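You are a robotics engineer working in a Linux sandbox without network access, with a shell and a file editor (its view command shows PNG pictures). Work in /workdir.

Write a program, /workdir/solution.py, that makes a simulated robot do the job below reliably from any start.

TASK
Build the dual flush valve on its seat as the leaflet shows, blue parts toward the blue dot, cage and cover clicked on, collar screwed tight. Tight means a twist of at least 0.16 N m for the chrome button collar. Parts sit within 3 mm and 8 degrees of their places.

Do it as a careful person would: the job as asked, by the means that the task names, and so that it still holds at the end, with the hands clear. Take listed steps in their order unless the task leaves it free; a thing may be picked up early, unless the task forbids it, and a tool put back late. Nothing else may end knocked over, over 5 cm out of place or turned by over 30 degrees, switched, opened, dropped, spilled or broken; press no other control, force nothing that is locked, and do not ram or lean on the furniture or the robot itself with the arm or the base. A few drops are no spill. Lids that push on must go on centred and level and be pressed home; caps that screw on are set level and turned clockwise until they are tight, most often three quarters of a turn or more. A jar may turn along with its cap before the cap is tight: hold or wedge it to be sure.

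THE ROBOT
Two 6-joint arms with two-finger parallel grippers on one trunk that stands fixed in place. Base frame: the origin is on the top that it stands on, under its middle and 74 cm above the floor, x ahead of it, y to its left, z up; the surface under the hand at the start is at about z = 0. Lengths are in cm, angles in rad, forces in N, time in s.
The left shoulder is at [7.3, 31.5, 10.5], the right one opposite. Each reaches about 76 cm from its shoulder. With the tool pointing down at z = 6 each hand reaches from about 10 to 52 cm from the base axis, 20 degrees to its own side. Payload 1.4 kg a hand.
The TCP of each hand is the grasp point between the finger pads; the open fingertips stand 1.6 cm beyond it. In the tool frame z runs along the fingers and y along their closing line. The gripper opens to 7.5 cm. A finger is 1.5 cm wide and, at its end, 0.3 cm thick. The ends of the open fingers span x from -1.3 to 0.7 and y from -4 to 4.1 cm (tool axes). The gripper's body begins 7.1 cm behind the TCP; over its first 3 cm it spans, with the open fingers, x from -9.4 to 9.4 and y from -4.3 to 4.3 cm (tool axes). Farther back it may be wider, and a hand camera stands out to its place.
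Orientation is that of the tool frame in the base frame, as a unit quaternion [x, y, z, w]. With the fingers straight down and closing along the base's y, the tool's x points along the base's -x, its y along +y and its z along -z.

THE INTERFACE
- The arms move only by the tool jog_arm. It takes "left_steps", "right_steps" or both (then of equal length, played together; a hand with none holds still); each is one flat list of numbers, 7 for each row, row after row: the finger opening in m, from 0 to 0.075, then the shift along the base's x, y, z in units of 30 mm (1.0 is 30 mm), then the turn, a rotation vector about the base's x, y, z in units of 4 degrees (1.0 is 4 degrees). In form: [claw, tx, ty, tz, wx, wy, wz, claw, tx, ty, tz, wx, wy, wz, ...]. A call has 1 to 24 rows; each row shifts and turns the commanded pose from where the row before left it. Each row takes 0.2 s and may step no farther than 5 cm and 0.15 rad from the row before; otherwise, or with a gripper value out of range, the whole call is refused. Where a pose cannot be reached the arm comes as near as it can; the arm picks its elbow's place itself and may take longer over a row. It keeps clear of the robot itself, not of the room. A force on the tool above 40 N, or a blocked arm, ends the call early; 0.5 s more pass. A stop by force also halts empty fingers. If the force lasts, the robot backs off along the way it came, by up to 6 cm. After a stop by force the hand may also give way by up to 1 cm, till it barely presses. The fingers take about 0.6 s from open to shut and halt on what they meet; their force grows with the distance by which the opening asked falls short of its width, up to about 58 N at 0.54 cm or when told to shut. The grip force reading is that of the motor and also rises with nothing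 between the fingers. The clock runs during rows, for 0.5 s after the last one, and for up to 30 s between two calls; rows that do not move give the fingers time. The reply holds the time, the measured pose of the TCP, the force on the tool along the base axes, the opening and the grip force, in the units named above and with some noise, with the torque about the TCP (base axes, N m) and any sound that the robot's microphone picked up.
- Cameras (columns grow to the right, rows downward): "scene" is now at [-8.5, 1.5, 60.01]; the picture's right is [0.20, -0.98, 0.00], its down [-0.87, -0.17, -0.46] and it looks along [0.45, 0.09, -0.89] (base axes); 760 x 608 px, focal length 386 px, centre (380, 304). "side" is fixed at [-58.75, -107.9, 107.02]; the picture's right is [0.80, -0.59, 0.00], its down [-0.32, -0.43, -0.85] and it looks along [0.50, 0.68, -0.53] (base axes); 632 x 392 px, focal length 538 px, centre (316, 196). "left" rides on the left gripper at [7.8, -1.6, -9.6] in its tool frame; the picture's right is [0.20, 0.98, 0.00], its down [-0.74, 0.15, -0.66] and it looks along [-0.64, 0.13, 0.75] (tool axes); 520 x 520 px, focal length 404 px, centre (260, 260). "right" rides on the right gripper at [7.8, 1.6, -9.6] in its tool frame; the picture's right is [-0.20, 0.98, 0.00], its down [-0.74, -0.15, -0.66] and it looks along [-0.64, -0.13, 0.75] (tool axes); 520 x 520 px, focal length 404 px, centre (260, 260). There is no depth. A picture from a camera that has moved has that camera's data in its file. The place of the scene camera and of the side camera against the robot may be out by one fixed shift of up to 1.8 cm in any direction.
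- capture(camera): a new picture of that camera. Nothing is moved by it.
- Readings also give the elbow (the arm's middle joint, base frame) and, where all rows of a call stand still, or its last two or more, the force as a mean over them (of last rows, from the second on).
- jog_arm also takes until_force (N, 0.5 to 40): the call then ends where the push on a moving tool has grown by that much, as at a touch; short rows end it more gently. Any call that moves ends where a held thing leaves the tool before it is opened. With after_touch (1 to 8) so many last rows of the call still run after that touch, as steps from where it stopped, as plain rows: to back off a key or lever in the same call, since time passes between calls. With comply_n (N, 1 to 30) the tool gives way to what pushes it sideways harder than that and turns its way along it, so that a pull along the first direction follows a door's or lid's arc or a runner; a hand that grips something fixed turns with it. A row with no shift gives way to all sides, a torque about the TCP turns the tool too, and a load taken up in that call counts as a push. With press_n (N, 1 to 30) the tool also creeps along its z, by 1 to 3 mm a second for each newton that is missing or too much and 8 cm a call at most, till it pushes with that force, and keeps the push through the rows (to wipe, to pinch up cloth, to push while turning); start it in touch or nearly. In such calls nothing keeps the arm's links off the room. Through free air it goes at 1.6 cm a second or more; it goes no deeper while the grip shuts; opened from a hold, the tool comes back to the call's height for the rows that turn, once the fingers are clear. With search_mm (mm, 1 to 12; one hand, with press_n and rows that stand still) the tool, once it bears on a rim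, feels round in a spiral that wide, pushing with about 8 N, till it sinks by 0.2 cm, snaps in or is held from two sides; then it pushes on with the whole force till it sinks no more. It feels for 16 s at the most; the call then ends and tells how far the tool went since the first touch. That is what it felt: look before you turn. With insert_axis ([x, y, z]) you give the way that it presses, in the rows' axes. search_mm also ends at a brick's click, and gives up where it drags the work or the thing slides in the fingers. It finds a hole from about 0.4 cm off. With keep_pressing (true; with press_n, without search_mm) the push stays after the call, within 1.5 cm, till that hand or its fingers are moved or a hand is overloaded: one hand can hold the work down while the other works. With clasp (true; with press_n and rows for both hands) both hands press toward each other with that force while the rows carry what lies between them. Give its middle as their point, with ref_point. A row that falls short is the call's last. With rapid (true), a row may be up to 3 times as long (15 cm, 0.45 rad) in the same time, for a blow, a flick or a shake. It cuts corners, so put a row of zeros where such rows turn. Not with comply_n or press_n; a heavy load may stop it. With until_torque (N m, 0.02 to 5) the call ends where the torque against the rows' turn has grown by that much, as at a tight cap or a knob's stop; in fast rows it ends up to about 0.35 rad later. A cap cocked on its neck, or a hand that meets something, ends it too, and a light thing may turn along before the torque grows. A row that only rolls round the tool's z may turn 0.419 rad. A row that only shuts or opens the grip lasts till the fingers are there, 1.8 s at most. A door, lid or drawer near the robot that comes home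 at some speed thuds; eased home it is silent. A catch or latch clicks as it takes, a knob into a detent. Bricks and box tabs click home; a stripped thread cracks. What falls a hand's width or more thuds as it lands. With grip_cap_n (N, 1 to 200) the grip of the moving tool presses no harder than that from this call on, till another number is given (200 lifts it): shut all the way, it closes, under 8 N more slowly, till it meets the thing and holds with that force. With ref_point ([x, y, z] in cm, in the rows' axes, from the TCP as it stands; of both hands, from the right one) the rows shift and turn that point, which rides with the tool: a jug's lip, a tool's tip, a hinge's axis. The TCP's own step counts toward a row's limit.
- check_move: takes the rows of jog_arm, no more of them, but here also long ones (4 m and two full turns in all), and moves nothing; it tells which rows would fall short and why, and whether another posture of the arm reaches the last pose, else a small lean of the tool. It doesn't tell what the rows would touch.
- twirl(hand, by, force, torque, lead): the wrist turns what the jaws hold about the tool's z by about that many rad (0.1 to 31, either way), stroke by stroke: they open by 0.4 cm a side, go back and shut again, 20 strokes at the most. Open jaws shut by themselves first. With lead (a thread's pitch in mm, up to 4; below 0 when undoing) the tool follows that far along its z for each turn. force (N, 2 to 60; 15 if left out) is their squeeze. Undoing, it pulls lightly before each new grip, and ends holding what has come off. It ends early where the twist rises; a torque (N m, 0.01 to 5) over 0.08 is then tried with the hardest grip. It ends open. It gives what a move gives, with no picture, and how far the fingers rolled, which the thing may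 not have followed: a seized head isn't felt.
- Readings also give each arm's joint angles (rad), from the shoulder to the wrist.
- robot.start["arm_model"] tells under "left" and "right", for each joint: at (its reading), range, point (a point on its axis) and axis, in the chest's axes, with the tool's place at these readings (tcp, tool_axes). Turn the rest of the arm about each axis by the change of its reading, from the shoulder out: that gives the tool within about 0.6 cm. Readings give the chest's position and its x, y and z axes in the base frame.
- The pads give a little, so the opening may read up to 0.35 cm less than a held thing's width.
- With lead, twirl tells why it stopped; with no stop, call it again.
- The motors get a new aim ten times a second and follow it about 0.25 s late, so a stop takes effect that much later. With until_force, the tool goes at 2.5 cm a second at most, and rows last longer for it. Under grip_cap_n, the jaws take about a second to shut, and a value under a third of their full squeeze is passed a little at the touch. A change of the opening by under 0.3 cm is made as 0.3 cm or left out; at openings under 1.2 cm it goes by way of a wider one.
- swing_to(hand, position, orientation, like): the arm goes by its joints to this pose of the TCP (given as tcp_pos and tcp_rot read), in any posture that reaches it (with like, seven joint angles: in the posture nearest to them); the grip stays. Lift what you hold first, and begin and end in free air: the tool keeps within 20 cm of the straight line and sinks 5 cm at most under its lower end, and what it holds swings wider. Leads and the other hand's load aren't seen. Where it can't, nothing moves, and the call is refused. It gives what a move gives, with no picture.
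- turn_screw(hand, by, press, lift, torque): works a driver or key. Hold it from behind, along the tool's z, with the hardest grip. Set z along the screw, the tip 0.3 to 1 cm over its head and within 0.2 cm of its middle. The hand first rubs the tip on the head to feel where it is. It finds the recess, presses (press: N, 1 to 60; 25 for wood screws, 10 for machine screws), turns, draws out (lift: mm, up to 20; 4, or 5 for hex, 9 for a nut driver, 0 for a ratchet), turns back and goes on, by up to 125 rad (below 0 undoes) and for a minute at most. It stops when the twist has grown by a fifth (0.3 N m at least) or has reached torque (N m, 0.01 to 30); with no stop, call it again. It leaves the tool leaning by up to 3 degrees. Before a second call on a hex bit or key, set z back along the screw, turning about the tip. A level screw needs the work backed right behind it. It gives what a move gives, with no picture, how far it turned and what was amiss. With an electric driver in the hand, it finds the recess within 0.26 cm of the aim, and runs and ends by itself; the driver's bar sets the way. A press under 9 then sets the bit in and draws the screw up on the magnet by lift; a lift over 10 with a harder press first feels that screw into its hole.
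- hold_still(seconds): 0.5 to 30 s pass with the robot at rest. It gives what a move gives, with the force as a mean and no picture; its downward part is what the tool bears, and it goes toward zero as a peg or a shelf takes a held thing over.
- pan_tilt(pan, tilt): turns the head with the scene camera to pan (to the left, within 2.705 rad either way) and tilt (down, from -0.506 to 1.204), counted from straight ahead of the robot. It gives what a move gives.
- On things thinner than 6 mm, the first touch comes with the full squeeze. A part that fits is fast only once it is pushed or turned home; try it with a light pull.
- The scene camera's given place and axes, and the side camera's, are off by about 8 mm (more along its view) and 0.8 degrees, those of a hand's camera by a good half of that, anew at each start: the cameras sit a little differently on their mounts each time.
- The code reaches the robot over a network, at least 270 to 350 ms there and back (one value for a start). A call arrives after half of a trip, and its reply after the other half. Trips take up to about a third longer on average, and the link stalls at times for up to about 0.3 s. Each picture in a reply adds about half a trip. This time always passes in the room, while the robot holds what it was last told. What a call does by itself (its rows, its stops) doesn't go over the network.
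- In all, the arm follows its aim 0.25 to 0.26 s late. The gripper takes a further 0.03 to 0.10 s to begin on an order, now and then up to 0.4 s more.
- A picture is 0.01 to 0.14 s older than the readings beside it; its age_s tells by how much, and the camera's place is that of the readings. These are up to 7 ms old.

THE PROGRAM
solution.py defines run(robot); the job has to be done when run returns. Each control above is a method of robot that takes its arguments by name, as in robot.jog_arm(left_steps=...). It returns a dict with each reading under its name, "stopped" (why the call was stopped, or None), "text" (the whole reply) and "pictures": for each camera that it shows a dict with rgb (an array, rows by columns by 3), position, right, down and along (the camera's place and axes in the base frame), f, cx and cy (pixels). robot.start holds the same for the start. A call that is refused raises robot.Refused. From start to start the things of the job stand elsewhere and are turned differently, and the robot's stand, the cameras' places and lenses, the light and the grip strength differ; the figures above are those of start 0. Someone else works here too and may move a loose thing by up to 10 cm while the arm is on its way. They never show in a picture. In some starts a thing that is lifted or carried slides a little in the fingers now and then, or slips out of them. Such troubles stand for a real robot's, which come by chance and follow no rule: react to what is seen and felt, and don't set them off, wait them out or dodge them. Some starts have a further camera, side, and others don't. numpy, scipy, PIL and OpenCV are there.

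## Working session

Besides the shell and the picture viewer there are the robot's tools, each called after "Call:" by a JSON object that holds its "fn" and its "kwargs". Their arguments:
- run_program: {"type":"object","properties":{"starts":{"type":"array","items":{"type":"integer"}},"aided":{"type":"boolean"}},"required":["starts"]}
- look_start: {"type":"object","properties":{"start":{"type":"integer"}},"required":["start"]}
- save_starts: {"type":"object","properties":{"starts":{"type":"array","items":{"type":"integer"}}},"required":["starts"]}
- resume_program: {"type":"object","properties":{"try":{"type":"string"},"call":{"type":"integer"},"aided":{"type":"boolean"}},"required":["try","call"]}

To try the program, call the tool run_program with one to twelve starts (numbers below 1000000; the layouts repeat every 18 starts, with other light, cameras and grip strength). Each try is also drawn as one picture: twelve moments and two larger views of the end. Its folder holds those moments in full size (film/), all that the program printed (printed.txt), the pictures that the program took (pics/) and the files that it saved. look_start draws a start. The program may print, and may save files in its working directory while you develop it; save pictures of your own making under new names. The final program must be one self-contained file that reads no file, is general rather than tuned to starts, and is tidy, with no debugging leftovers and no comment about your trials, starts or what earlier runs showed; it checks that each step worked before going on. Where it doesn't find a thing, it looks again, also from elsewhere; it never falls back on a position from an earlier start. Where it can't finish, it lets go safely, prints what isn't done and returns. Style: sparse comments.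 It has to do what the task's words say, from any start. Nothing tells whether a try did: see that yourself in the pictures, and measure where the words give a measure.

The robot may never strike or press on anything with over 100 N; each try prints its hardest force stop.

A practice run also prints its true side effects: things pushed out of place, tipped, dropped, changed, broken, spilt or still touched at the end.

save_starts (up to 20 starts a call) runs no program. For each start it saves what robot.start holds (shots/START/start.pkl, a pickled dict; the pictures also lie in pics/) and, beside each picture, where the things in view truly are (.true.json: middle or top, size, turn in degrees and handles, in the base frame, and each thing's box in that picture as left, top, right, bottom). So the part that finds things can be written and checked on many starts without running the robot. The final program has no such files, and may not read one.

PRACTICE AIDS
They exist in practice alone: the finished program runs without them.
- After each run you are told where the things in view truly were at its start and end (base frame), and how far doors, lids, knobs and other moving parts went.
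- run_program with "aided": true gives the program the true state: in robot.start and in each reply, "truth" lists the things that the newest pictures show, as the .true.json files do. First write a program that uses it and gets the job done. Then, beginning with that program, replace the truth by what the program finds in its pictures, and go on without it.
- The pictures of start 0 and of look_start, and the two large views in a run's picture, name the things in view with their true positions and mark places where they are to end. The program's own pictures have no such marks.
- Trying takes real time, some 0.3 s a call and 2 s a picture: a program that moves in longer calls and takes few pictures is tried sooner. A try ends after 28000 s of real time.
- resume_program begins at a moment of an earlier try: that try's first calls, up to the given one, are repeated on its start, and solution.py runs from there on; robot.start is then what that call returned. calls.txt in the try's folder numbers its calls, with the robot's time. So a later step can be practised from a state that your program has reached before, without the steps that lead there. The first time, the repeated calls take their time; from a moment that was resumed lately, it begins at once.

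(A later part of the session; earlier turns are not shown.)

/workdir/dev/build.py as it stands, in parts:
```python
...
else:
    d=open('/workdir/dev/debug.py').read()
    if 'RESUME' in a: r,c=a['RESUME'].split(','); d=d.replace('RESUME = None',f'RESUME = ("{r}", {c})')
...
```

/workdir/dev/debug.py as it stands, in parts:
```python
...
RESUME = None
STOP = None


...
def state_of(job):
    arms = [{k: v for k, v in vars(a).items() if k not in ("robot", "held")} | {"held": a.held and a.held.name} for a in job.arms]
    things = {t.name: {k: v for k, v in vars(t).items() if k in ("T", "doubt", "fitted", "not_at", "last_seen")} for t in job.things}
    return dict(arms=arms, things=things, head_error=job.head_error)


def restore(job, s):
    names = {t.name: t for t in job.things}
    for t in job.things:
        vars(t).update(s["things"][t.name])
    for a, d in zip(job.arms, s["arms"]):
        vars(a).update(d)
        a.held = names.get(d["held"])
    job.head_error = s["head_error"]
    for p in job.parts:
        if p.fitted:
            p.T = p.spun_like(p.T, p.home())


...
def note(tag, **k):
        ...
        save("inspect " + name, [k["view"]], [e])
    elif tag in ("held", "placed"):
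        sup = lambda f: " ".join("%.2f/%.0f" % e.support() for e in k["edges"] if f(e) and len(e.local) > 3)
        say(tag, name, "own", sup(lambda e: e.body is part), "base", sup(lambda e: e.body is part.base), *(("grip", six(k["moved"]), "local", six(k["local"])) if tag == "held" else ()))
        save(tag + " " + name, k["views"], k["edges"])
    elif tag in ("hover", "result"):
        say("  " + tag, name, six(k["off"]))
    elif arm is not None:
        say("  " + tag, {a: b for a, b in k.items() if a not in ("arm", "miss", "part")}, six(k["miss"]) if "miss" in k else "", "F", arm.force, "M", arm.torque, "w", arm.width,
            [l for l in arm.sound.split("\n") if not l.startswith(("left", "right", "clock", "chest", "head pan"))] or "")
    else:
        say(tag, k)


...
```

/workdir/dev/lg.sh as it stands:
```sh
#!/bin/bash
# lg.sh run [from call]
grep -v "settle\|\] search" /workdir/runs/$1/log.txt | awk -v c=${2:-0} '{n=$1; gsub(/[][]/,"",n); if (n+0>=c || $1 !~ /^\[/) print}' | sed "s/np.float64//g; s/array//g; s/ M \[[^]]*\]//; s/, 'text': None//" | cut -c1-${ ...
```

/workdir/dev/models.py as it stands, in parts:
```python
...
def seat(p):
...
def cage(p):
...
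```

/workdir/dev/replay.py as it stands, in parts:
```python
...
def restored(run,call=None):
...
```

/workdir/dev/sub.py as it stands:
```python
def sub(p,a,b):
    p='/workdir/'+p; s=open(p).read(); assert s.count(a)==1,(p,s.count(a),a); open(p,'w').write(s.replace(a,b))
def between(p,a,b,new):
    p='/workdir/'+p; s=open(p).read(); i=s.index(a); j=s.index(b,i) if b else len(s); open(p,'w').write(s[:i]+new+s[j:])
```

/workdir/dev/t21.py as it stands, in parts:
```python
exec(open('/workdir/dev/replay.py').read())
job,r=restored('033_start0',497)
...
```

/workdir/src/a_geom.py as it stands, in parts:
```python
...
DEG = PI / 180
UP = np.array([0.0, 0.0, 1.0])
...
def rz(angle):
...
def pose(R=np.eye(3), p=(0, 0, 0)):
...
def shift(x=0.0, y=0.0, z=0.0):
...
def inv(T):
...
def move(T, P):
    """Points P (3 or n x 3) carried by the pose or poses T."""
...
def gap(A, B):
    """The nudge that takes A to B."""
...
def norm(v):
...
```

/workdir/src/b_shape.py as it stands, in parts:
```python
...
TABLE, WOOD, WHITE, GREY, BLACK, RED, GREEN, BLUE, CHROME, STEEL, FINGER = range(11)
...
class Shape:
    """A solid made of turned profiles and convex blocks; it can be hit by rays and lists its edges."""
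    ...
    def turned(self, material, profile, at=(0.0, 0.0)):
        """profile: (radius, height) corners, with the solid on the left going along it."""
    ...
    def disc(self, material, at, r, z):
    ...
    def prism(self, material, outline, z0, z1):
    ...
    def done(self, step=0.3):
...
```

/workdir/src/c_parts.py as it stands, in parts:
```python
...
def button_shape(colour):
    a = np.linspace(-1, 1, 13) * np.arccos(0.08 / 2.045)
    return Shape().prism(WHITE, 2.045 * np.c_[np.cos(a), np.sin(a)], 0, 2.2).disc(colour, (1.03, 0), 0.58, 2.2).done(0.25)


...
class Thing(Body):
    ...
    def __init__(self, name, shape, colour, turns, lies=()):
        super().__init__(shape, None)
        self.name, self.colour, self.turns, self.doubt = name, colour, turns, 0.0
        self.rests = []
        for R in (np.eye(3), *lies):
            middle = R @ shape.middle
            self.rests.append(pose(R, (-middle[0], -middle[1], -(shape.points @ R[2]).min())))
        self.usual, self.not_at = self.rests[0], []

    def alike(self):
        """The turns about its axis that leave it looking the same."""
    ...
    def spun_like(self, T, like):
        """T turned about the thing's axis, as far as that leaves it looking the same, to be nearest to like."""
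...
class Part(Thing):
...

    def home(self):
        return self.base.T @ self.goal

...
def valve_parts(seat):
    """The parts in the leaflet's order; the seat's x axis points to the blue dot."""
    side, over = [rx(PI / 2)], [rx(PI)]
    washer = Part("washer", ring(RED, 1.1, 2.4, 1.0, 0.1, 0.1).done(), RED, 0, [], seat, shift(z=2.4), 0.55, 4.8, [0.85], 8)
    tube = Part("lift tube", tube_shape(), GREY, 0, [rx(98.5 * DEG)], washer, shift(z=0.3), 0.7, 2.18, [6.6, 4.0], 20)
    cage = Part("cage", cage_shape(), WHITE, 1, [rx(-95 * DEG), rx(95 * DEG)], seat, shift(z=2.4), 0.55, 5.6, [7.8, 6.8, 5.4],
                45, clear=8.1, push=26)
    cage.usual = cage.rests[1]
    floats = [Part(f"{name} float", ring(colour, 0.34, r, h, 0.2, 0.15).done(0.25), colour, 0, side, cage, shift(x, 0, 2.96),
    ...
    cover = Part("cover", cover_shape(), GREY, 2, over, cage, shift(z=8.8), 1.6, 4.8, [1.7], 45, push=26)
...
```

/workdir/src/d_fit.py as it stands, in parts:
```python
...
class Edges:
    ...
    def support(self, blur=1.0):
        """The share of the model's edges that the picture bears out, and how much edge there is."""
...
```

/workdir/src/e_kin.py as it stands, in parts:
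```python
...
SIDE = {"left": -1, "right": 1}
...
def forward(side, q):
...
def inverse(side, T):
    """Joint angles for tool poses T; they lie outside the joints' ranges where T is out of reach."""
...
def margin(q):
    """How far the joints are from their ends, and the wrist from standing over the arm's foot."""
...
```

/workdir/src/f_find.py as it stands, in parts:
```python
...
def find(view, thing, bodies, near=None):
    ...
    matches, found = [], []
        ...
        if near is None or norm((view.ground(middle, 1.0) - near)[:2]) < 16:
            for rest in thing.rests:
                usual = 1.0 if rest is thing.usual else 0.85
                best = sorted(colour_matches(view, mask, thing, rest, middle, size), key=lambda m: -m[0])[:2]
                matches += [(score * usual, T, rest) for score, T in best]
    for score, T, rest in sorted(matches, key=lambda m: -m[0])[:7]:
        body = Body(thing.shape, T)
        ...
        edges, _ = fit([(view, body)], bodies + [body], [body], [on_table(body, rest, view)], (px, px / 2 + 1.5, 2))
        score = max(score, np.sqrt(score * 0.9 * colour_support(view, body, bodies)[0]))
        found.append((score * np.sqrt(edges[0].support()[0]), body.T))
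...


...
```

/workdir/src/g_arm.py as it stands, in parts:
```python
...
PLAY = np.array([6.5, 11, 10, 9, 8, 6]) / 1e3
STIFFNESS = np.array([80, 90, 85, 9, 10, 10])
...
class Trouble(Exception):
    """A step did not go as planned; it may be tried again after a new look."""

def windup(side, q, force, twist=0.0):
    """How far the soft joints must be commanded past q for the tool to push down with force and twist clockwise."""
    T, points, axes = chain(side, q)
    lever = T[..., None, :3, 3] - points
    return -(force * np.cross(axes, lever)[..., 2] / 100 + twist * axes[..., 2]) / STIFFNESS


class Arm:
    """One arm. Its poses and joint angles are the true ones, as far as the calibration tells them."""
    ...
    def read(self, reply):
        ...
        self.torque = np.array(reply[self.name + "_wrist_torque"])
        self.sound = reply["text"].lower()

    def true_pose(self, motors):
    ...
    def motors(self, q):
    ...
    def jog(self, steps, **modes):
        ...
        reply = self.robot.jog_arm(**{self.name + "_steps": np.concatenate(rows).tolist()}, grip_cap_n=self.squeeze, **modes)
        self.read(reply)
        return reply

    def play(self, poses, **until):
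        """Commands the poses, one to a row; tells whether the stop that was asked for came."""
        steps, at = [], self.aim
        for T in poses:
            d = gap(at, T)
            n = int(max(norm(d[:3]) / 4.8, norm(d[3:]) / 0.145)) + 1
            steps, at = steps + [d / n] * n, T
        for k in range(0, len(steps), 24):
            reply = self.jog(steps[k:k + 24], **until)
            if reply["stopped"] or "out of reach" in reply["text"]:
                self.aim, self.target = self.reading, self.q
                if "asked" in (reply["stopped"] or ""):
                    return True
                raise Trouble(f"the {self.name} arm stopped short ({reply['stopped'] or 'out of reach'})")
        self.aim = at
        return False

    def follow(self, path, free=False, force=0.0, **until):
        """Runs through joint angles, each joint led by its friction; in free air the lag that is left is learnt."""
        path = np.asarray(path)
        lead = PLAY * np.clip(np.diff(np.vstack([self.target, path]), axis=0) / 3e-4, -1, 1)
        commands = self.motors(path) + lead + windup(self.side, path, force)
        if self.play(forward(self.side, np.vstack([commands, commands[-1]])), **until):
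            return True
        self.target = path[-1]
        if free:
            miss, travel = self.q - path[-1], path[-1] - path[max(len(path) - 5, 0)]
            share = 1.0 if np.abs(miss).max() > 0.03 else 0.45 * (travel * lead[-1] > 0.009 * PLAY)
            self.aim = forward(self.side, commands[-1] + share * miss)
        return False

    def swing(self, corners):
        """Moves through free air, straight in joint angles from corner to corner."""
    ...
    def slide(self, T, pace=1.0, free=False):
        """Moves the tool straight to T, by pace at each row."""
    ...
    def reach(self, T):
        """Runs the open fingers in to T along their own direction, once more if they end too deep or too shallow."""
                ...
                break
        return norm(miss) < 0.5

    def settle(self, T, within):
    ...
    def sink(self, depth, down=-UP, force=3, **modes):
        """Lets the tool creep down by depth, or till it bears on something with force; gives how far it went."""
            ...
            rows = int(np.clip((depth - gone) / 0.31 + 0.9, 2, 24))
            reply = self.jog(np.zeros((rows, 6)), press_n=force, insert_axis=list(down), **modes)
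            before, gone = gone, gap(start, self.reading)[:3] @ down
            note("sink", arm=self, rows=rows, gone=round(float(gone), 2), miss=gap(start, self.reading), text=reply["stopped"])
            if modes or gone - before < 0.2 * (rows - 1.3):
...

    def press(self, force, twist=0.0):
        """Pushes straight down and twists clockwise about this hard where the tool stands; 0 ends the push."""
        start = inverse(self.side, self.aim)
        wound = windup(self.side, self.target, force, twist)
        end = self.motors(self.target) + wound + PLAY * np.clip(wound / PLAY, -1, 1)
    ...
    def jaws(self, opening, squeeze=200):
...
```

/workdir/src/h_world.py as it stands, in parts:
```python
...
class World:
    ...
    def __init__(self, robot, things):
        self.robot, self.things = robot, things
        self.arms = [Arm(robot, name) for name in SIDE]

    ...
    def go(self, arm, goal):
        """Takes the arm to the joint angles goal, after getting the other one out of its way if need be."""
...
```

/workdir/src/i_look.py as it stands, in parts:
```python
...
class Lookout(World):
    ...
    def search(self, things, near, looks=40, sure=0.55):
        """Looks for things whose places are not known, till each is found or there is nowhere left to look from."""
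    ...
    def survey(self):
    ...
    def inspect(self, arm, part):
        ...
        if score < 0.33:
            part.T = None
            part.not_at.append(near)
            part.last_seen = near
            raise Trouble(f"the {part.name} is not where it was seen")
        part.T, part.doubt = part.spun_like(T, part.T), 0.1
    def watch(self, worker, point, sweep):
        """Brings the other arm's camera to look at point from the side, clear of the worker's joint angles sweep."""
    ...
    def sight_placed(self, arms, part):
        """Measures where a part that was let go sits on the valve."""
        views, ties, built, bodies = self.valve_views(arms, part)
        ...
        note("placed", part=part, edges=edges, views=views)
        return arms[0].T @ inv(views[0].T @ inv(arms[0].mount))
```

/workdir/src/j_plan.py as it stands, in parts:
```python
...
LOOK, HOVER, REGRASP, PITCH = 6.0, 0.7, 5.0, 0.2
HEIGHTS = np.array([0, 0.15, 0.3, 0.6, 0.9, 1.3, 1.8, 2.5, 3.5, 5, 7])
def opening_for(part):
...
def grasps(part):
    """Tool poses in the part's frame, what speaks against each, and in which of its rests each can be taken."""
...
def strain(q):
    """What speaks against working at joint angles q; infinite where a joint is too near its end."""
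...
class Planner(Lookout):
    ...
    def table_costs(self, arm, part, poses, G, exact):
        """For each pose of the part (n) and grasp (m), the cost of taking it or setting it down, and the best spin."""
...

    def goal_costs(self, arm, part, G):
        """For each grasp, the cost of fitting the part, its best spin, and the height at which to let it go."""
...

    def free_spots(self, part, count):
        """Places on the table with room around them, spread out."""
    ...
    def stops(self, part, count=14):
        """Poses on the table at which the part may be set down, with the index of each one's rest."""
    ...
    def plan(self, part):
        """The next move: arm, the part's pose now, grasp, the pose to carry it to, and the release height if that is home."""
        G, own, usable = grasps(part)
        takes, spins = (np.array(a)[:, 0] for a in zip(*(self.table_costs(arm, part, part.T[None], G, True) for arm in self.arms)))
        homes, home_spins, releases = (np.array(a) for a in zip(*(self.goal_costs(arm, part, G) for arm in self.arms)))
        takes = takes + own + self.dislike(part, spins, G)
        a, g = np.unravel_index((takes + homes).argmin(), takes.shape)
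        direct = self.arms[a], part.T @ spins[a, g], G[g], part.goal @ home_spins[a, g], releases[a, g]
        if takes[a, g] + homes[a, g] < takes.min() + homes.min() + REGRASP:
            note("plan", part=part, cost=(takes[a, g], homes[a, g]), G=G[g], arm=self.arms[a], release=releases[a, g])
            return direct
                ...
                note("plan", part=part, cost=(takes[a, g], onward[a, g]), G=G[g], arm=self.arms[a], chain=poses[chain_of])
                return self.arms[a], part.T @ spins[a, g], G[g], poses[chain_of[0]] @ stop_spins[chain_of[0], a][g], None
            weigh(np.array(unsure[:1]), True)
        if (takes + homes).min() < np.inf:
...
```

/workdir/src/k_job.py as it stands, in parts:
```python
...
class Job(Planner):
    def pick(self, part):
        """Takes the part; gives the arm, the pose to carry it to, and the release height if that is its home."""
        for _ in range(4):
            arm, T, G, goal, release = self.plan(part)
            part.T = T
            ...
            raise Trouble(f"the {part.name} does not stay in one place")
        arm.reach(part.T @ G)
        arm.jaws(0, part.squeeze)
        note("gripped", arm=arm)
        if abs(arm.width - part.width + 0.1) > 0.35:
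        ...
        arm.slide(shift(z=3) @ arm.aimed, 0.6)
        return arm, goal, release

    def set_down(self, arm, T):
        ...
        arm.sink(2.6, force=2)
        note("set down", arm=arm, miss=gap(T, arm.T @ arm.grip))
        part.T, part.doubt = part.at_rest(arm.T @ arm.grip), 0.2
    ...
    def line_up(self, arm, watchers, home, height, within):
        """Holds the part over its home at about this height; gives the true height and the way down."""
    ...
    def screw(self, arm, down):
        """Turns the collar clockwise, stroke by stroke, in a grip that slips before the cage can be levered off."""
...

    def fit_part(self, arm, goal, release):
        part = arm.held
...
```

View /workdir/v/leaf.png

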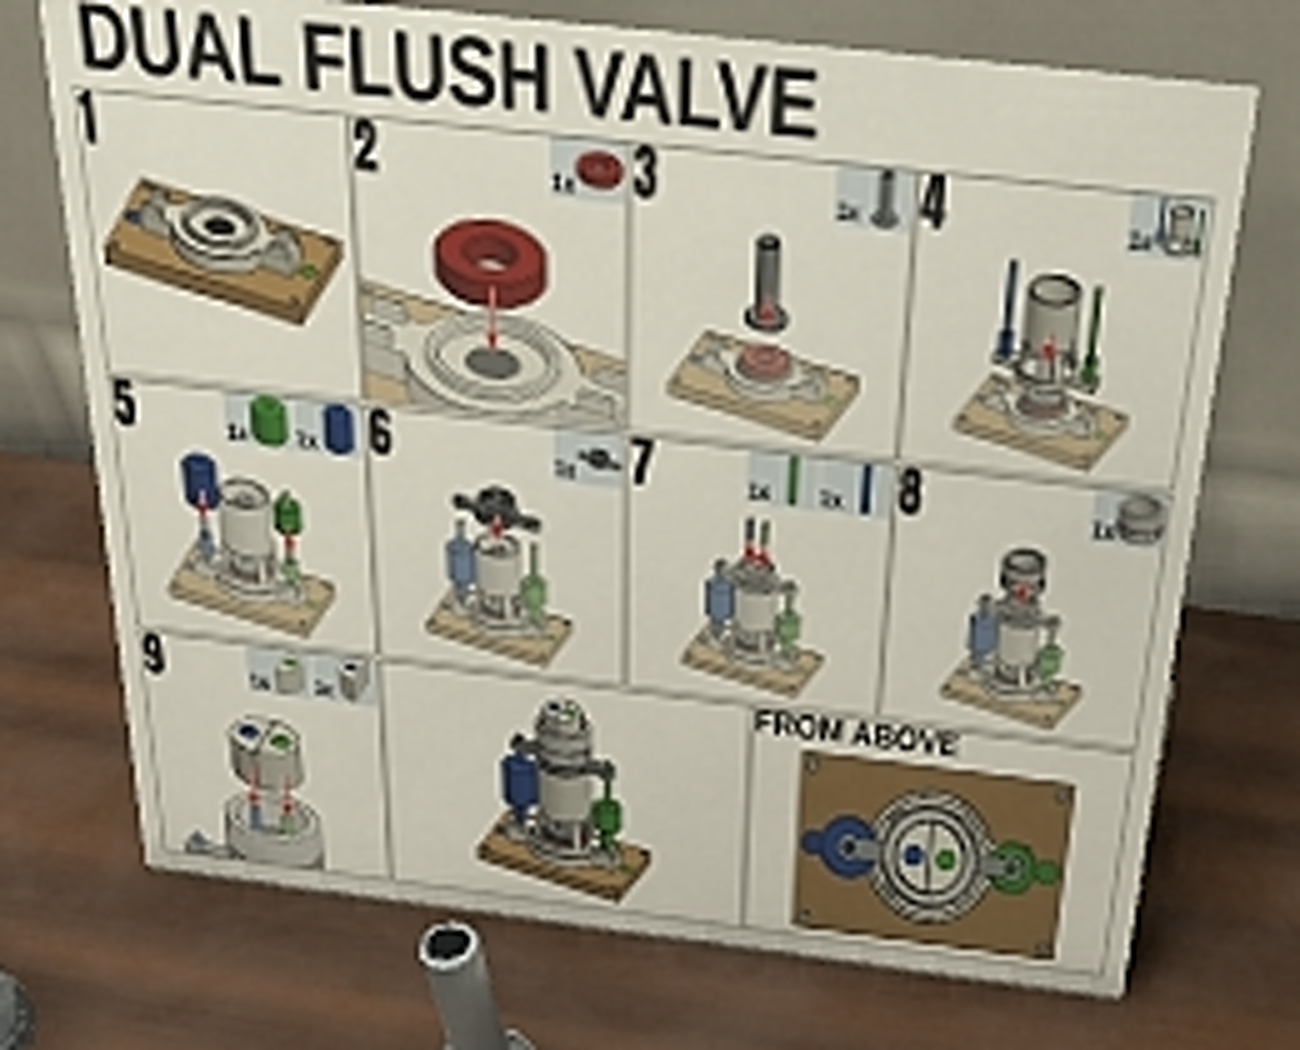

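```bash
cd /workdir && cat > /tmp/e.py <<'EOF'
import sys; sys.path.insert(0,'/workdir/dev')
from sub import *
# priors on rests
sub('src/f_find.py','''                usual = 1.0 if rest is thing.usual else 0.85
''','')
sub('src/f_find.py','matches += [(score * usual, T, rest) for score, T in best]','matches += [(score * odds, T, rest, odds) for score, T in best]')
sub('src/f_find.py','for rest in thing.rests:','for rest, odds in zip(thing.rests, thing.odds):')
sub('src/f_find.py','for score, T, rest in sorted(matches','for score, T, rest, odds in sorted(matches')
sub('src/f_find.py','np.sqrt(score * 0.9 * colour_support','np.sqrt(score * 0.9 * odds * colour_support')
sub('src/c_parts.py','''        self.usual, self.not_at = self.rests[0], []''','''        self.odds, self.not_at = [1.0] + [0.7] * len(lies), []''')
sub('src/c_parts.py','cage.usual = cage.rests[1]','cage.odds = [0.95, 1.0, 0.9]')
sub('src/c_parts.py','''    return Shape().prism(WHITE, 2.045 * np.c_[np.cos(a), np.sin(a)], 0, 2.2).disc(colour, (1.03, 0), 0.58, 2.2).done(0.25)''',
'''    s = Shape().prism(WHITE, 2.045 * np.c_[np.cos(a), np.sin(a)], 0, 2.2).disc(colour, (1.03, 0), 0.58, 2.2)
    return s.turned(GREY, [(0, -0.004), (0.4, -0.004)], (1, 0)).done(0.25)''')
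# arm
sub('src/g_arm.py','''def windup(''','''class Listener:
    """The robot, with a count of the catches that it has heard snap shut and not pop open again."""

    def __init__(self, robot):
        self.robot, self.start, self.clicks = robot, robot.start, 0

    def __getattr__(self, name):
        def call(**arguments):
            try:
                reply = getattr(self.robot, name)(**arguments)
            except self.robot.Refused as refusal:
                raise Trouble(f"the robot refused {name} ({refusal})") from None
            heard = "".join(reply["text"].split("heard:")[1:])
            self.clicks += heard.count("snap") - heard.count("pop")
            return reply
        return call


def windup(''')
sub('src/g_arm.py','''def windup(side, q, force, twist=0.0):
    """How far the soft joints must be commanded past q for the tool to push down with force and twist clockwise."""''','''def windup(side, q, force):
    """How far the soft joints must be commanded past q for the tool to push down with force."""''')
sub('src/g_arm.py','-(force * np.cross(axes, lever)[..., 2] / 100 + twist * axes[..., 2]) / STIFFNESS','-force * np.cross(axes, lever)[..., 2] / 100 / STIFFNESS')
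sub('src/g_arm.py','''    def press(self, force, twist=0.0):
        """Pushes straight down and twists clockwise about this hard''','''    def press(self, force):
        """Pushes straight down about this hard''')
sub('src/g_arm.py','self.target, force, twist)','self.target, force)')
between('src/g_arm.py','        self.read(reply)\n        return reply','    def swing(','''        self.read(reply)
        stopped = reply["stopped"] or ("out of reach" if "out of reach" in reply["text"] else "")
        if self.held and self.opening == 0 and ("left the tool" in stopped or self.width < max(self.held.width - 0.7, 0.25)):
            self.held.lose((self.T @ self.grip @ shift(*self.held.shape.middle))[:3, 3], fell=True)
            stopped, self.held = f"the {self.held.name} slipped out", None
        if stopped and not ("search_mm" in modes and self.held):
            self.aim, self.target = self.reading, self.q
            raise Trouble(f"the {self.name} arm stopped short ({stopped})")

    def play(self, poses):
        """Commands the poses, one to a row."""
        steps, at = [], self.aim
        for T in poses:
            d = gap(at, T)
            n = int(max(norm(d[:3]) / 4.8, norm(d[3:]) / 0.145)) + 1
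            steps, at = steps + [d / n] * n, T
        for k in range(0, len(steps), 24):
            self.jog(steps[k:k + 24])
        self.aim = at

    def follow(self, path, free=False, force=0.0):
        """Runs through joint angles, each joint led by its friction; in free air the lag that is left is learnt."""
        path = np.asarray(path)
        lead = PLAY * np.clip(np.diff(np.vstack([self.target, path]), axis=0) / 3e-4, -1, 1)
        commands = self.motors(path) + lead + windup(self.side, path, force)
        self.play(forward(self.side, np.vstack([commands, commands[-1]])))
        self.target = path[-1]
        if free:
            miss, travel = self.q - path[-1], path[-1] - path[max(len(path) - 5, 0)]
            share = 1.0 if np.abs(miss).max() > 0.03 else 0.45 * (travel * lead[-1] > 0.009 * PLAY)
            self.aim = forward(self.side, commands[-1] + share * miss)

''')
sub('src/g_arm.py','reply = self.jog(np.zeros((rows, 6))','self.jog(np.zeros((rows, 6))')
sub('src/g_arm.py',', text=reply["stopped"])',')')
sub('src/g_arm.py','''        self.sound = reply["text"].lower()
''','')
sub('dev/debug.py','''arm.width,
            [l for l in arm.sound.split("\\n") if not l.startswith(("left", "right", "clock", "chest", "head pan"))] or "")''','arm.width)')
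sub('src/c_parts.py','''    def home(self):''','''    def lose(self, near, fell=False):
        """Forgets where the part is; after a fall it may lie any way up."""
        self.T, self.last_seen, self.fitted = None, near, False
        if fell:
            self.odds, self.not_at = [1.0] * len(self.rests), []

    def home(self):''')
sub('src/i_look.py','''            part.T = None
            part.not_at.append(near)
            part.last_seen = near
''','''            part.lose(near)
            part.not_at.append(near)
''')
sub('src/h_world.py','''        self.robot, self.things = robot, things
        self.arms = [Arm(robot, name) for name in SIDE]''','''        self.robot, self.things = Listener(robot), things
        self.arms = [Arm(self.robot, name) for name in SIDE]''')
sub('dev/debug.py','return dict(arms=arms, things=things, head_error=job.head_error)','return dict(arms=arms, things=things, head_error=job.head_error, clicks=job.robot.clicks)')
sub('dev/debug.py','''    job.head_error = s["head_error"]
''','''    job.head_error = s["head_error"]
    job.robot.clicks = s.get("clicks", sum(p.fitted and p.push > 0 for p in job.parts))
''')
sub('dev/debug.py','"not_at", "last_seen")','"not_at", "last_seen", "odds")')
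EOF
python3 /tmp/e.py; grep -h "search_mm\|REPLY.*felt\|REPLY.*search\|REPLY.*went" runs/*/log.txt | cut -c1-330 | head -5; grep -h "sink.*text" runs/*/log.txt | grep -v "'text': None" | cut -c1-330 | head
```

```text
(no output)
```

```bash
cd /workdir && cat > /tmp/e.py <<'EOF'
import sys; sys.path.insert(0,'/workdir/dev')
from sub import *
between('src/k_job.py','    def fit_part(self',None,'''    def click(self, arm, needed):
        """Presses ever harder till this many catches are shut."""
        for force in (8, 14, 20, 26, 32, 37):
            if self.robot.clicks < needed:
                arm.press(force)
                note("pressed", arm=arm, force=force, miss=gap(arm.aimed, arm.T))

    def insert(self, arm, goal, watchers):
        """Lowers the held part into its place till the fingers must let go; gives the height left and the way down."""
        part = arm.held
        home, hover = part.base.T @ goal, part.entry + HOVER
        if part.clear > part.entry:
            height, down = self.line_up(arm, watchers, home, part.clear + HOVER, 0.15)
            arm.sink(height - hover - 0.4, down)
        for attempt in range(3):
            height, down = self.line_up(arm, watchers, home, hover, 0.06)
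            release = self.release_height(arm, part.spun_like(home, part.T))
            enough = max(release + 0.2, 0.75 if part.name == "collar" else 0.5)
            height -= arm.sink(height - release + 0.4 * (release == 0), down)
            if height > enough:
                height -= arm.sink(1.0, down, force=5, search_mm=3)
            note("sunk", arm=arm, height=round(float(height), 2), release=float(release))
            if height < enough:
                return height, down
            arm.press(0)
            arm.slide(shift(z=hover - height) @ arm.aimed, 0.5, free=True)
        raise Trouble(f"the {part.name} does not go into its place")

    def fit_part(self, arm, goal):
        part = arm.held
        home = part.base.T @ goal
        sweep = inverse(arm.side, home @ shift(z=np.linspace(part.clear + HOVER, 0, 3)) @ inv(arm.grip))
        self.go(arm, sweep[0])
        watchers = self.watch(arm, move(home, UP * (part.entry + part.clear) / 2.5), sweep)
        height, down = self.insert(arm, goal, watchers)
        if part.push:
            self.click(arm, self.catches() + 1)
        arm.press(0)
        part.T, part.doubt = home, 0.0
        if part.name == "collar":
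            self.screw(arm, down)
            watchers = []
        arm.jaws(part.width + 0.7)
        arm.held = None
        arm.slide(shift(z=max(part.entry + HOVER, 2.5) - height) @ arm.aimed, free=True)
        self.verify([arm] + watchers, part)

    def catches(self):
        return sum(part.fitted and part.push > 0 for part in self.parts)

    def verify(self, arms, part):
        """Looks whether the part that was let go sits in its place."""
        seen = self.sight_placed(arms, part)
        off = gap(part.spun_like(part.home(), part.T), part.T)
        note("result", part=part, off=off)
        if seen < 0.25:
            part.lose(part.home()[:3, 3], fell=True)
            raise Trouble(f"the {part.name} is not on the valve")
        if norm(off[:2]) > 0.28 or abs(off[2]) > 0.22 or norm(off[3:]) > 7 * DEG:
            raise Trouble(f"the {part.name} does not sit right")
        part.T, part.fitted = part.spun_like(part.T, part.home()), True

    def click_again(self):
        """Presses the valve down by its topmost firm part if a catch is open."""
        for _ in range(3):
            if self.robot.clicks >= self.catches():
                return
            part = [p for p in self.parts if p.fitted and (p.push or p.name == "collar")][-1]
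            G = grasps(part)[0]
            costs, spins, _ = (np.array(a) for a in zip(*(self.goal_costs(arm, part, G, 26) for arm in self.arms)))
            a, g = np.unravel_index(costs.argmin(), costs.shape)
            arm, tool = self.arms[a], part.home() @ spins[a, g] @ G[g]
            arm.opening = part.width + 1.3
            self.go(arm, inverse(arm.side, shift(z=3) @ tool))
            arm.slide(tool, 0.5, free=True)
            arm.jaws(0, 40)
            arm.target = arm.q
            self.click(arm, self.catches())
            arm.press(0)
            arm.jaws(part.width + 1.3)
            arm.slide(shift(z=3) @ arm.aimed, free=True)
        if self.robot.clicks < self.catches():
            raise Trouble("the cage and cover are not both clicked on")

    def put_away(self, arm):
        """Sets the held part down on the table."""
        part = arm.held
        poses = self.stops(part)[0]
        costs, spins = self.table_costs(arm, part, poses, inv(arm.grip)[None], False)
        for k in np.argsort(costs[:, 0])[:30]:
            cost, spin = self.table_costs(arm, part, poses[k:k + 1], inv(arm.grip)[None], True)
            if cost[0, 0] < np.inf:
                return self.set_down(arm, poses[k] @ spin[0, 0])
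        raise Trouble(f"no place to set the {part.name} down")

    def free_hands(self):
        """Backs both hands away from whatever they touch and empties them."""
        for arm in self.arms:
            for _ in range(3):
                try:
                    if not arm.held:
                        arm.jaws(max(arm.opening, arm.width + 0.7))
                    over = arm.held.clear + HOVER - move(inv(arm.held.home()), (arm.T @ arm.grip)[:3, 3]) if arm.held else None
                    if arm.held and norm((arm.held.clear + HOVER - over)[:2]) < 3:
                        arm.slide(shift(z=max(over[2], 0)) @ arm.aimed, 0.6, free=True)
                    elif self.room(arm, arm.target[None], arm.width)[0] < 1.5:
                        arm.slide(shift(z=3) @ arm.aimed, 0.6, free=True)
                    if arm.held:
                        self.put_away(arm)
                    break
                except Trouble as trouble:
                    print(f"While freeing the {arm.name} hand: {trouble}")

    def build(self, part):
        """Works on the part till it is fitted, starting afresh after each mishap."""
        mishaps = 0
        for _ in range(16):
            try:
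                if part.T is None:
                    self.search([part], self.seat.T[:3, 3] if part.last_seen is None else part.last_seen)
                if part.T is None:
                    mishaps += 2
                    raise Trouble(f"the {part.name} was not found")
                if not part.fitted:
                    arm, goal, final = self.pick(part)
                    self.fit_part(arm, goal) if final else self.set_down(arm, goal)
                if part.fitted:
                    return self.click_again()
            except Trouble as trouble:
                print(f"Trying again: {trouble}")
                note("trouble", what=str(trouble))
                self.free_hands()
                mishaps += 1
                if mishaps > 7:
                    break
        raise Trouble(f"gave up on the {part.name}")


def run(robot):
    job = Job(robot)
    try:
        job.survey()
        for part in job.parts:
            note("begin", job=job, part=part)
            job.build(part)
    except Trouble as trouble:
        print(f"Stopped: {trouble}. Not done: {', '.join(p.name for p in job.parts if not p.fitted) or 'the last check'}.")
''')
sub('src/k_job.py','''        """Takes the part; gives the arm, the pose to carry it to, and the release height if that is its home."""''','''        """Takes the part; gives the arm, the pose to carry it to, and whether that is its home."""''')
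sub('src/k_job.py','arm, T, G, goal, release = self.plan(part)','arm, T, G, goal, final = self.plan(part)')
sub('src/k_job.py','return arm, goal, release','return arm, goal, final')
sub('src/k_job.py','''        arm.reach(part.T @ G)
        arm.jaws(0, part.squeeze)
''','''        part.failed.append((arm, part.T @ G))
        arm.reach(part.T @ G)
        arm.jaws(0, part.squeeze)
''')
sub('src/k_job.py','''        note("set down", arm=arm''','''        part.failed = []
        note("set down", arm=arm''')
sub('src/g_arm.py','''        return norm(miss) < 0.5
''','''        if norm(miss) > 0.6:
            self.slide(self.aimed @ shift(z=-3), free=True)
            raise Trouble(f"the {self.name} hand was held up on its way in")
''')
# planner
between('src/j_plan.py','    def goal_costs(','    def free_spots(','''    def release_costs(self, arm, part, T, least):
        """For tool poses T at the part's home (n), what speaks against letting go at each of HEIGHTS (m x n)."""
        heights = HEIGHTS[HEIGHTS < part.clear]
        room = np.array([self.room(arm, inverse(arm.side, shift(z=h) @ T), part.width + 0.7, [part]) for h in heights])
        room = np.minimum.accumulate(room[::-1])[::-1]
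        allowed = (room > least) & (heights <= (0 if part.push or part.name == "collar" else part.entry - 0.25))[:, None]
        return np.where(allowed, 2 * np.maximum(0.4 - room, 0) + 4 * heights[:, None] / (part.entry + 0.5), np.inf)

    def release_height(self, arm, home):
        """How high above home the held part must be let go for the fingers to keep clear of the valve."""
        for least in (0.1, 0.0, -0.15):
            costs = self.release_costs(arm, arm.held, (home @ inv(arm.grip))[None], least)[:, 0]
            if costs.min() < np.inf:
                return HEIGHTS[costs.argmin()]
        raise Trouble(f"the {arm.held.name} sits badly in the fingers")

    def goal_costs(self, arm, part, G, push):
        """For each grasp, the cost of fitting the part, and its best spin."""
        spins = part.alike()
        T = (part.home() @ spins[:, None] @ G).reshape(-1, 4, 4)
        q = inverse(arm.side, shift(z=np.linspace(0, max(part.clear + HOVER, 3), 4))[:, None] @ T)
        lean = np.arccos(-T[:, 2, 2].clip(-1, 1))
        cost = strain(q).max(0) + ((lean - 0.15) / 0.42) ** 2 + 3 * np.maximum(T[:, 2, 0], 0)
        cost[(lean > 0.95) | (margin(q[0] + windup(arm.side, q[0], push * 1.3)) < 0.08)] = np.inf
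        ok = np.flatnonzero(cost < np.inf)
        if len(ok):
            cost[ok] += self.release_costs(arm, part, T[ok], 0.1).min(0)
        cost = cost.reshape(len(spins), -1)
        strokes = 12 / np.maximum(np.isfinite(cost).sum(0), 1) * (part.name == "collar")
        return cost.min(0) + strokes, spins[cost.argmin(0)]

''')
sub('src/j_plan.py','and the release height if that is home."""','and whether that is its home."""')
sub('src/j_plan.py','homes, home_spins, releases = (np.array(a) for a in zip(*(self.goal_costs(arm, part, G) for','homes, home_spins = (np.array(a) for a in zip(*(self.goal_costs(arm, part, G, part.push) for')
sub('src/j_plan.py','home_spins[a, g], releases[a, g]','home_spins[a, g], True')
sub('src/j_plan.py',', release=releases[a, g])',')')
sub('src/j_plan.py','[g], None\n','[g], False\n')
sub('src/k_job.py','costs, spins, _ = (np','costs, spins = (np')
sub('src/i_look.py','''"""Measures where a part that was let go sits on the valve."""''','''"""Measures where a part that was let go sits on the valve; gives how well the pictures show it there."""''')
sub('src/i_look.py','''        return arms[0].T @ inv(views[0].T @ inv(arms[0].mount))
''','''        support = np.array([e.support() for e in edges if e.body is part])
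        return support[:, 0] @ support[:, 1] / (support[:, 1].sum() + 1e-6)
''')
sub('dev/debug.py','''    for p in job.parts:
        if p.fitted:''','''    for p in job.parts:
        if FORGET and FORGET in p.name: p.T = None
        if p.fitted:''')
sub('dev/debug.py','STOP = None','STOP = None\nFORGET = None')
sub('dev/build.py',"    src+=d\n","    if 'FORGET' in a: d=d.replace('FORGET = None',f'FORGET = \"{a[\"FORGET\"]}\"')\n    src+=d\n")
EOF
python3 /tmp/e.py; python3 dev/build.py RESUME=033_start0,497 FORGET=button
```

```text
2129 lines
```

Call:
{"fn": "resume_program", "kwargs": {"try": "033_start0", "call": 497}}

```text
start 0: the program ran to its end; ended at 1220 s after 26 calls; force stops 0; side effects: none; picture: runs/034_start0/film.png
truly, at the start (base frame, cm): red valve washer middle [21.2, 47.9, 0.5], turned -165.0 degrees; grey lift tube middle [39.7, 27.7, 3.9], turned 123.0 degrees; blue float middle [15.9, 6.0, 2.1], turned -40.0 degrees; green float middle [14.7, 19.5, 1.3], turned 11.0 degrees; blue push rod middle [22.3, -4.6, 2.5], turned -90.0 degrees; blue dotted button middle [20.5, 39.5, 1.1], turned 121.0 degrees; green push rod middle [22.3, -8.8, 2.5], turned -90.0 degrees; green dotted button middle [31.3, -0.9, 1.1], turned 161.0 degrees; valve cage middle [47.7, -20.1, 3.1], turned -129.0 degrees; grey valve cover middle [38.1, 49.5, 1.2], turned -151.0 degrees; chrome button collar middle [3.4, 10.0, 1.7], turned 144.0 degrees
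truly, at the end (base frame, cm): red valve washer middle [28.3, 16.7, 2.9], turned 122.0 degrees; grey lift tube middle [28.3, 16.7, 6.7], turned 94.0 degrees; blue float middle [28.3, 21.8, 7.5], turned -51.0 degrees; green float middle [28.3, 11.8, 6.7], turned -61.0 degrees; blue push rod middle [28.3, 17.8, 14.0], turned -76.0 degrees; blue dotted button middle [14.4, 38.3, 1.1], turned 118.0 degrees; green push rod middle [28.3, 15.8, 14.0], turned -75.0 degrees; green dotted button middle [31.3, -0.9, 1.1], turned 161.0 degrees; valve cage middle [28.3, 16.8, 7.6], turned -90.0 degrees; grey valve cover middle [28.3, 16.8, 12.4], turned 90.0 degrees; chrome button collar middle [28.3, 16.8, 13.8], turned -125.0 degrees; valve leaflet middle [57.9, 24.6, 13.3], turned -89.0 degrees
Trying again: no grasp brings the blue button to its place
Trying again: no grasp brings the blue button to its place
Trying again: no grasp brings the blue button to its place
Trying again: no grasp brings the blue button to its place
Trying again: no grasp brings the blue button to its place
Trying again: no grasp brings the blue button to its place
Trying again: no grasp brings the blue button to its place
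Trying again: no grasp brings the blue button to its place
Stopped: gave up on the blue button. Not done: blue button, green button.
```

```bash
cd /workdir && dev/lg.sh 034_start0 | head -90
```

```text
[497] ===== blue button 236s
[505] plan blue button left cost 0.0+6.7 tilt -5 tcp z 2.56 at [21.08 39.39  0.  ]  [(([15., 11.]), (1.0))]
[507] inspect blue button score 0.42 edges 0.79 58 moved [-64.7 -11.9 1.2mm 0.2 0.2 -3.0deg] z 0.13
[507] trouble {'what': 'no grasp brings the blue button to its place'}
[509] trouble {'what': 'no grasp brings the blue button to its place'}
[511] trouble {'what': 'no grasp brings the blue button to its place'}
[513] trouble {'what': 'no grasp brings the blue button to its place'}
[515] trouble {'what': 'no grasp brings the blue button to its place'}
[517] trouble {'what': 'no grasp brings the blue button to its place'}
[519] trouble {'what': 'no grasp brings the blue button to its place'}
[521] trouble {'what': 'no grasp brings the blue button to its place'}
[523] end 258s
```

```bash
cd /workdir && cat > dev/t21.py <<'EOF'
exec(open('/workdir/dev/replay.py').read())
job,r=restored('033_start0',497)
part=job.parts[9]; job.parts[10].T=None
part.T=pose(rz(118*DEG),(14.4,38.3,0))@shift(-1.06)
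G,own,usable=grasps(part)
for arm in job.arms:
    t=job.table_costs(arm,part,part.T[None],G,True)[0][0]
    t0=job.table_costs(arm,part,part.T[None],G,False)[0][0]
    h,_=job.goal_costs(arm,part,G,0)
    print(arm.name,np.isfinite(t).sum(),np.isfinite(t0).sum(),np.isfinite(h).sum(),np.isfinite(t+h).sum())
arm=job.arms[0]
for g in range(0,len(G),2):
    T=part.T@G[g]
    q=inverse(arm.side,np.array([T,T@shift(z=-LOOK)]))
    if margin(q).min()>-0.2: print(T[:3,2],q[0],margin(q),job.room(arm,q,opening_for(part),[part]))
EOF
python3 dev/t21.py
```

```text
left 0 21 11 0
right 0 0 0 0
[-0.51 -0.27 -0.82] [-0.62  0.29  2.18  1.27  1.65 -0.11] [0.26 0.03] [-0.69  0.97]
[-0.44 -0.23 -0.87] [-0.63  0.2   2.23  1.23  1.64 -0.12] [0.31 0.07] [-0.99  0.62]
[-0.37 -0.2  -0.91] [-0.64  0.11  2.27  1.19  1.63 -0.13] [0.35 0.11] [-1.46  0.34]
[ 0.37  0.2  -0.91] [-2.09 -1.11  2.86  1.41  1.13  1.54] [-0.03 -0.16] [-7.4  -5.32]
[-0.3  -0.16 -0.94] [-0.65  0.02  2.32  1.15  1.62 -0.15] [0.39 0.14] [-2.25  0.03]
[ 0.3   0.16 -0.94] [-1.73 -1.16  2.83  1.36  1.24  1.92] [-0.02 -0.12] [-6.71 -5.13]
[-0.23 -0.12 -0.97] [-0.66 -0.08  2.37  1.11  1.61 -0.16] [0.42 0.18] [-2.98 -0.7 ]
[ 0.23  0.12 -0.97] [-1.42 -1.13  2.8   1.32  1.36  2.23] [-0.17 -0.04] [-6.78 -5.06]
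[-0.15 -0.08 -0.98] [-0.67 -0.18  2.42  1.08  1.6  -0.18] [0.46 0.21] [-3.62 -1.38]
[-0.08 -0.04 -1.  ] [-0.68 -0.28  2.46  1.04  1.59 -0.19] [0.49 0.23] [-4.12 -2.  ]
[ 0.  0. -1.] [-0.7  -0.38  2.51  1.02  1.57 -0.21] [0.52 0.26] [-4.43 -2.56]
[ 0.08  0.04 -1.  ] [-0.72 -0.49  2.55  0.99  1.55 -0.23] [0.5  0.27] [-5.18 -3.03]
[ 0.15  0.08 -0.98] [-0.75 -0.6   2.6   0.98  1.53 -0.26] [0.46 0.29] [-5.75 -3.38]
[ 0.23  0.12 -0.97] [-0.78 -0.71  2.64  0.96  1.5  -0.29] [0.38 0.29] [-5.76 -3.96]
[ 0.3   0.16 -0.94] [-0.83 -0.83  2.68  0.96  1.46 -0.32] [0.31 0.21] [-6.32 -4.24]
[ 0.37  0.2  -0.91] [-0.89 -0.95  2.72  0.97  1.4  -0.37] [0.23 0.12] [-6.36 -4.06]
[ 0.44  0.23 -0.87] [-0.97 -1.07  2.76  0.98  1.34 -0.43] [0.16 0.04] [-5.77 -3.3 ]
[ 0.51  0.27 -0.82] [-1.09 -1.18  2.79  1.01  1.24 -0.52] [ 0.1  -0.02] [-5.18 -2.11]
```

```bash
cd /workdir && grep -n "\.width\|opening_for" src/*.py | grep -v "self.width\|arm.width\|other.width" | cut -c1-170; cat dev/t19.py
```

```text
src/j_plan.py:7:def opening_for(part):
src/j_plan.py:8:    return min(part.width + (1.3 if part.name == "cage" else 2.2), 7.5)
src/j_plan.py:21:    hand = np.vstack([finger_balls(part.width + 0.7), palm_balls(1, part.width), palm_balls(-1, part.width)])
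src/j_plan.py:28:    for width, back in ((part.width + 0.7, 0), (opening_for(part), 1), (opening_for(part), 2.5)):
src/j_plan.py:55:            room = np.min([self.room(arm, step[ok], opening_for(part), [part]) for step in q], 0)
src/j_plan.py:63:        room = np.array([self.room(arm, inverse(arm.side, shift(z=h) @ T), part.width + 0.7, [part]) for h in heights])
src/k_job.py:9:            arm.opening = opening_for(part)
src/k_job.py:22:            arm.jaws(opening_for(part))
src/k_job.py:40:        arm.jaws(part.width + 0.9)
src/k_job.py:43:        arm.opening = opening_for(part)
src/k_job.py:70:        axis, wide = pose(turn_onto(UP, -down), (first @ arm.grip)[:3, 3]), part.width + 1.4
src/k_job.py:142:        arm.jaws(part.width + 0.7)
src/k_job.py:172:            arm.opening = part.width + 1.3
src/k_job.py:179:            arm.jaws(part.width + 1.3)
from lib import *
import lib
class R:
    def __init__(s,st): s.start=st
def world(k):
    st=pickle.load(open(f'../shots/{k}/start.pkl','rb')); w=Planner(R(st)); v=View(st['pictures']['scene']); tr=start_truth(k)
    w.leaflet.T=find_leaflet(v,w.leaflet,[])[1]; w.leaflet.doubt=0.7
    for t in [w.seat]+w.loose[:2]:
        t.T=find(v,t,w.standing())[0][1]
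    for p in w.parts:
        n=short(p.name)
        if 'rod' in n:
            sg=np.sign(w.stand.T[1,0])*(1 if 'blue' in n else -1); p.T=w.stand.T@shift(2.1*sg,0,0.6)
        else: p.T=p.at_rest(tr[n]); p.doubt=0.5
    return w
def show(tag,**k):
    if tag=='plan':
        G=k['G']; print(f"{k['part'].name[:1]+k['part'].name[-3:]}:{k['arm'].name[0]} {k['cost'][0]:.1f}+{k['cost'][1]:.1f} t{np.arctan2(-G[2,0],-G[2,2])/DEG:.0f}",end='')
        print(f" r{k['release']}" if 'release' in k else f" via{len(k['chain'])}",end=' | ')
lib.note=show
if __name__=='__main__':
  for k in map(int,sys.argv[1:]):
    w=world(k); t0=time.time(); print(k,w.seat.T[:2,3].round(),end=' ')
    if k==int(sys.argv[1]): print([len(grasps(p)[0]) for p in w.parts])
    for p in w.parts:
        try:
            for i in range(6):
                arm,T,G,dest,rel=w.plan(p)
                if rel is not None: break
                p.T=dest
        except Trouble as e: print('TROUBLE',e,end=' | ')
        p.T=p.home(); p.fitted=True; p.doubt=0
    print('%.0fs'%(time.time()-t0))
```

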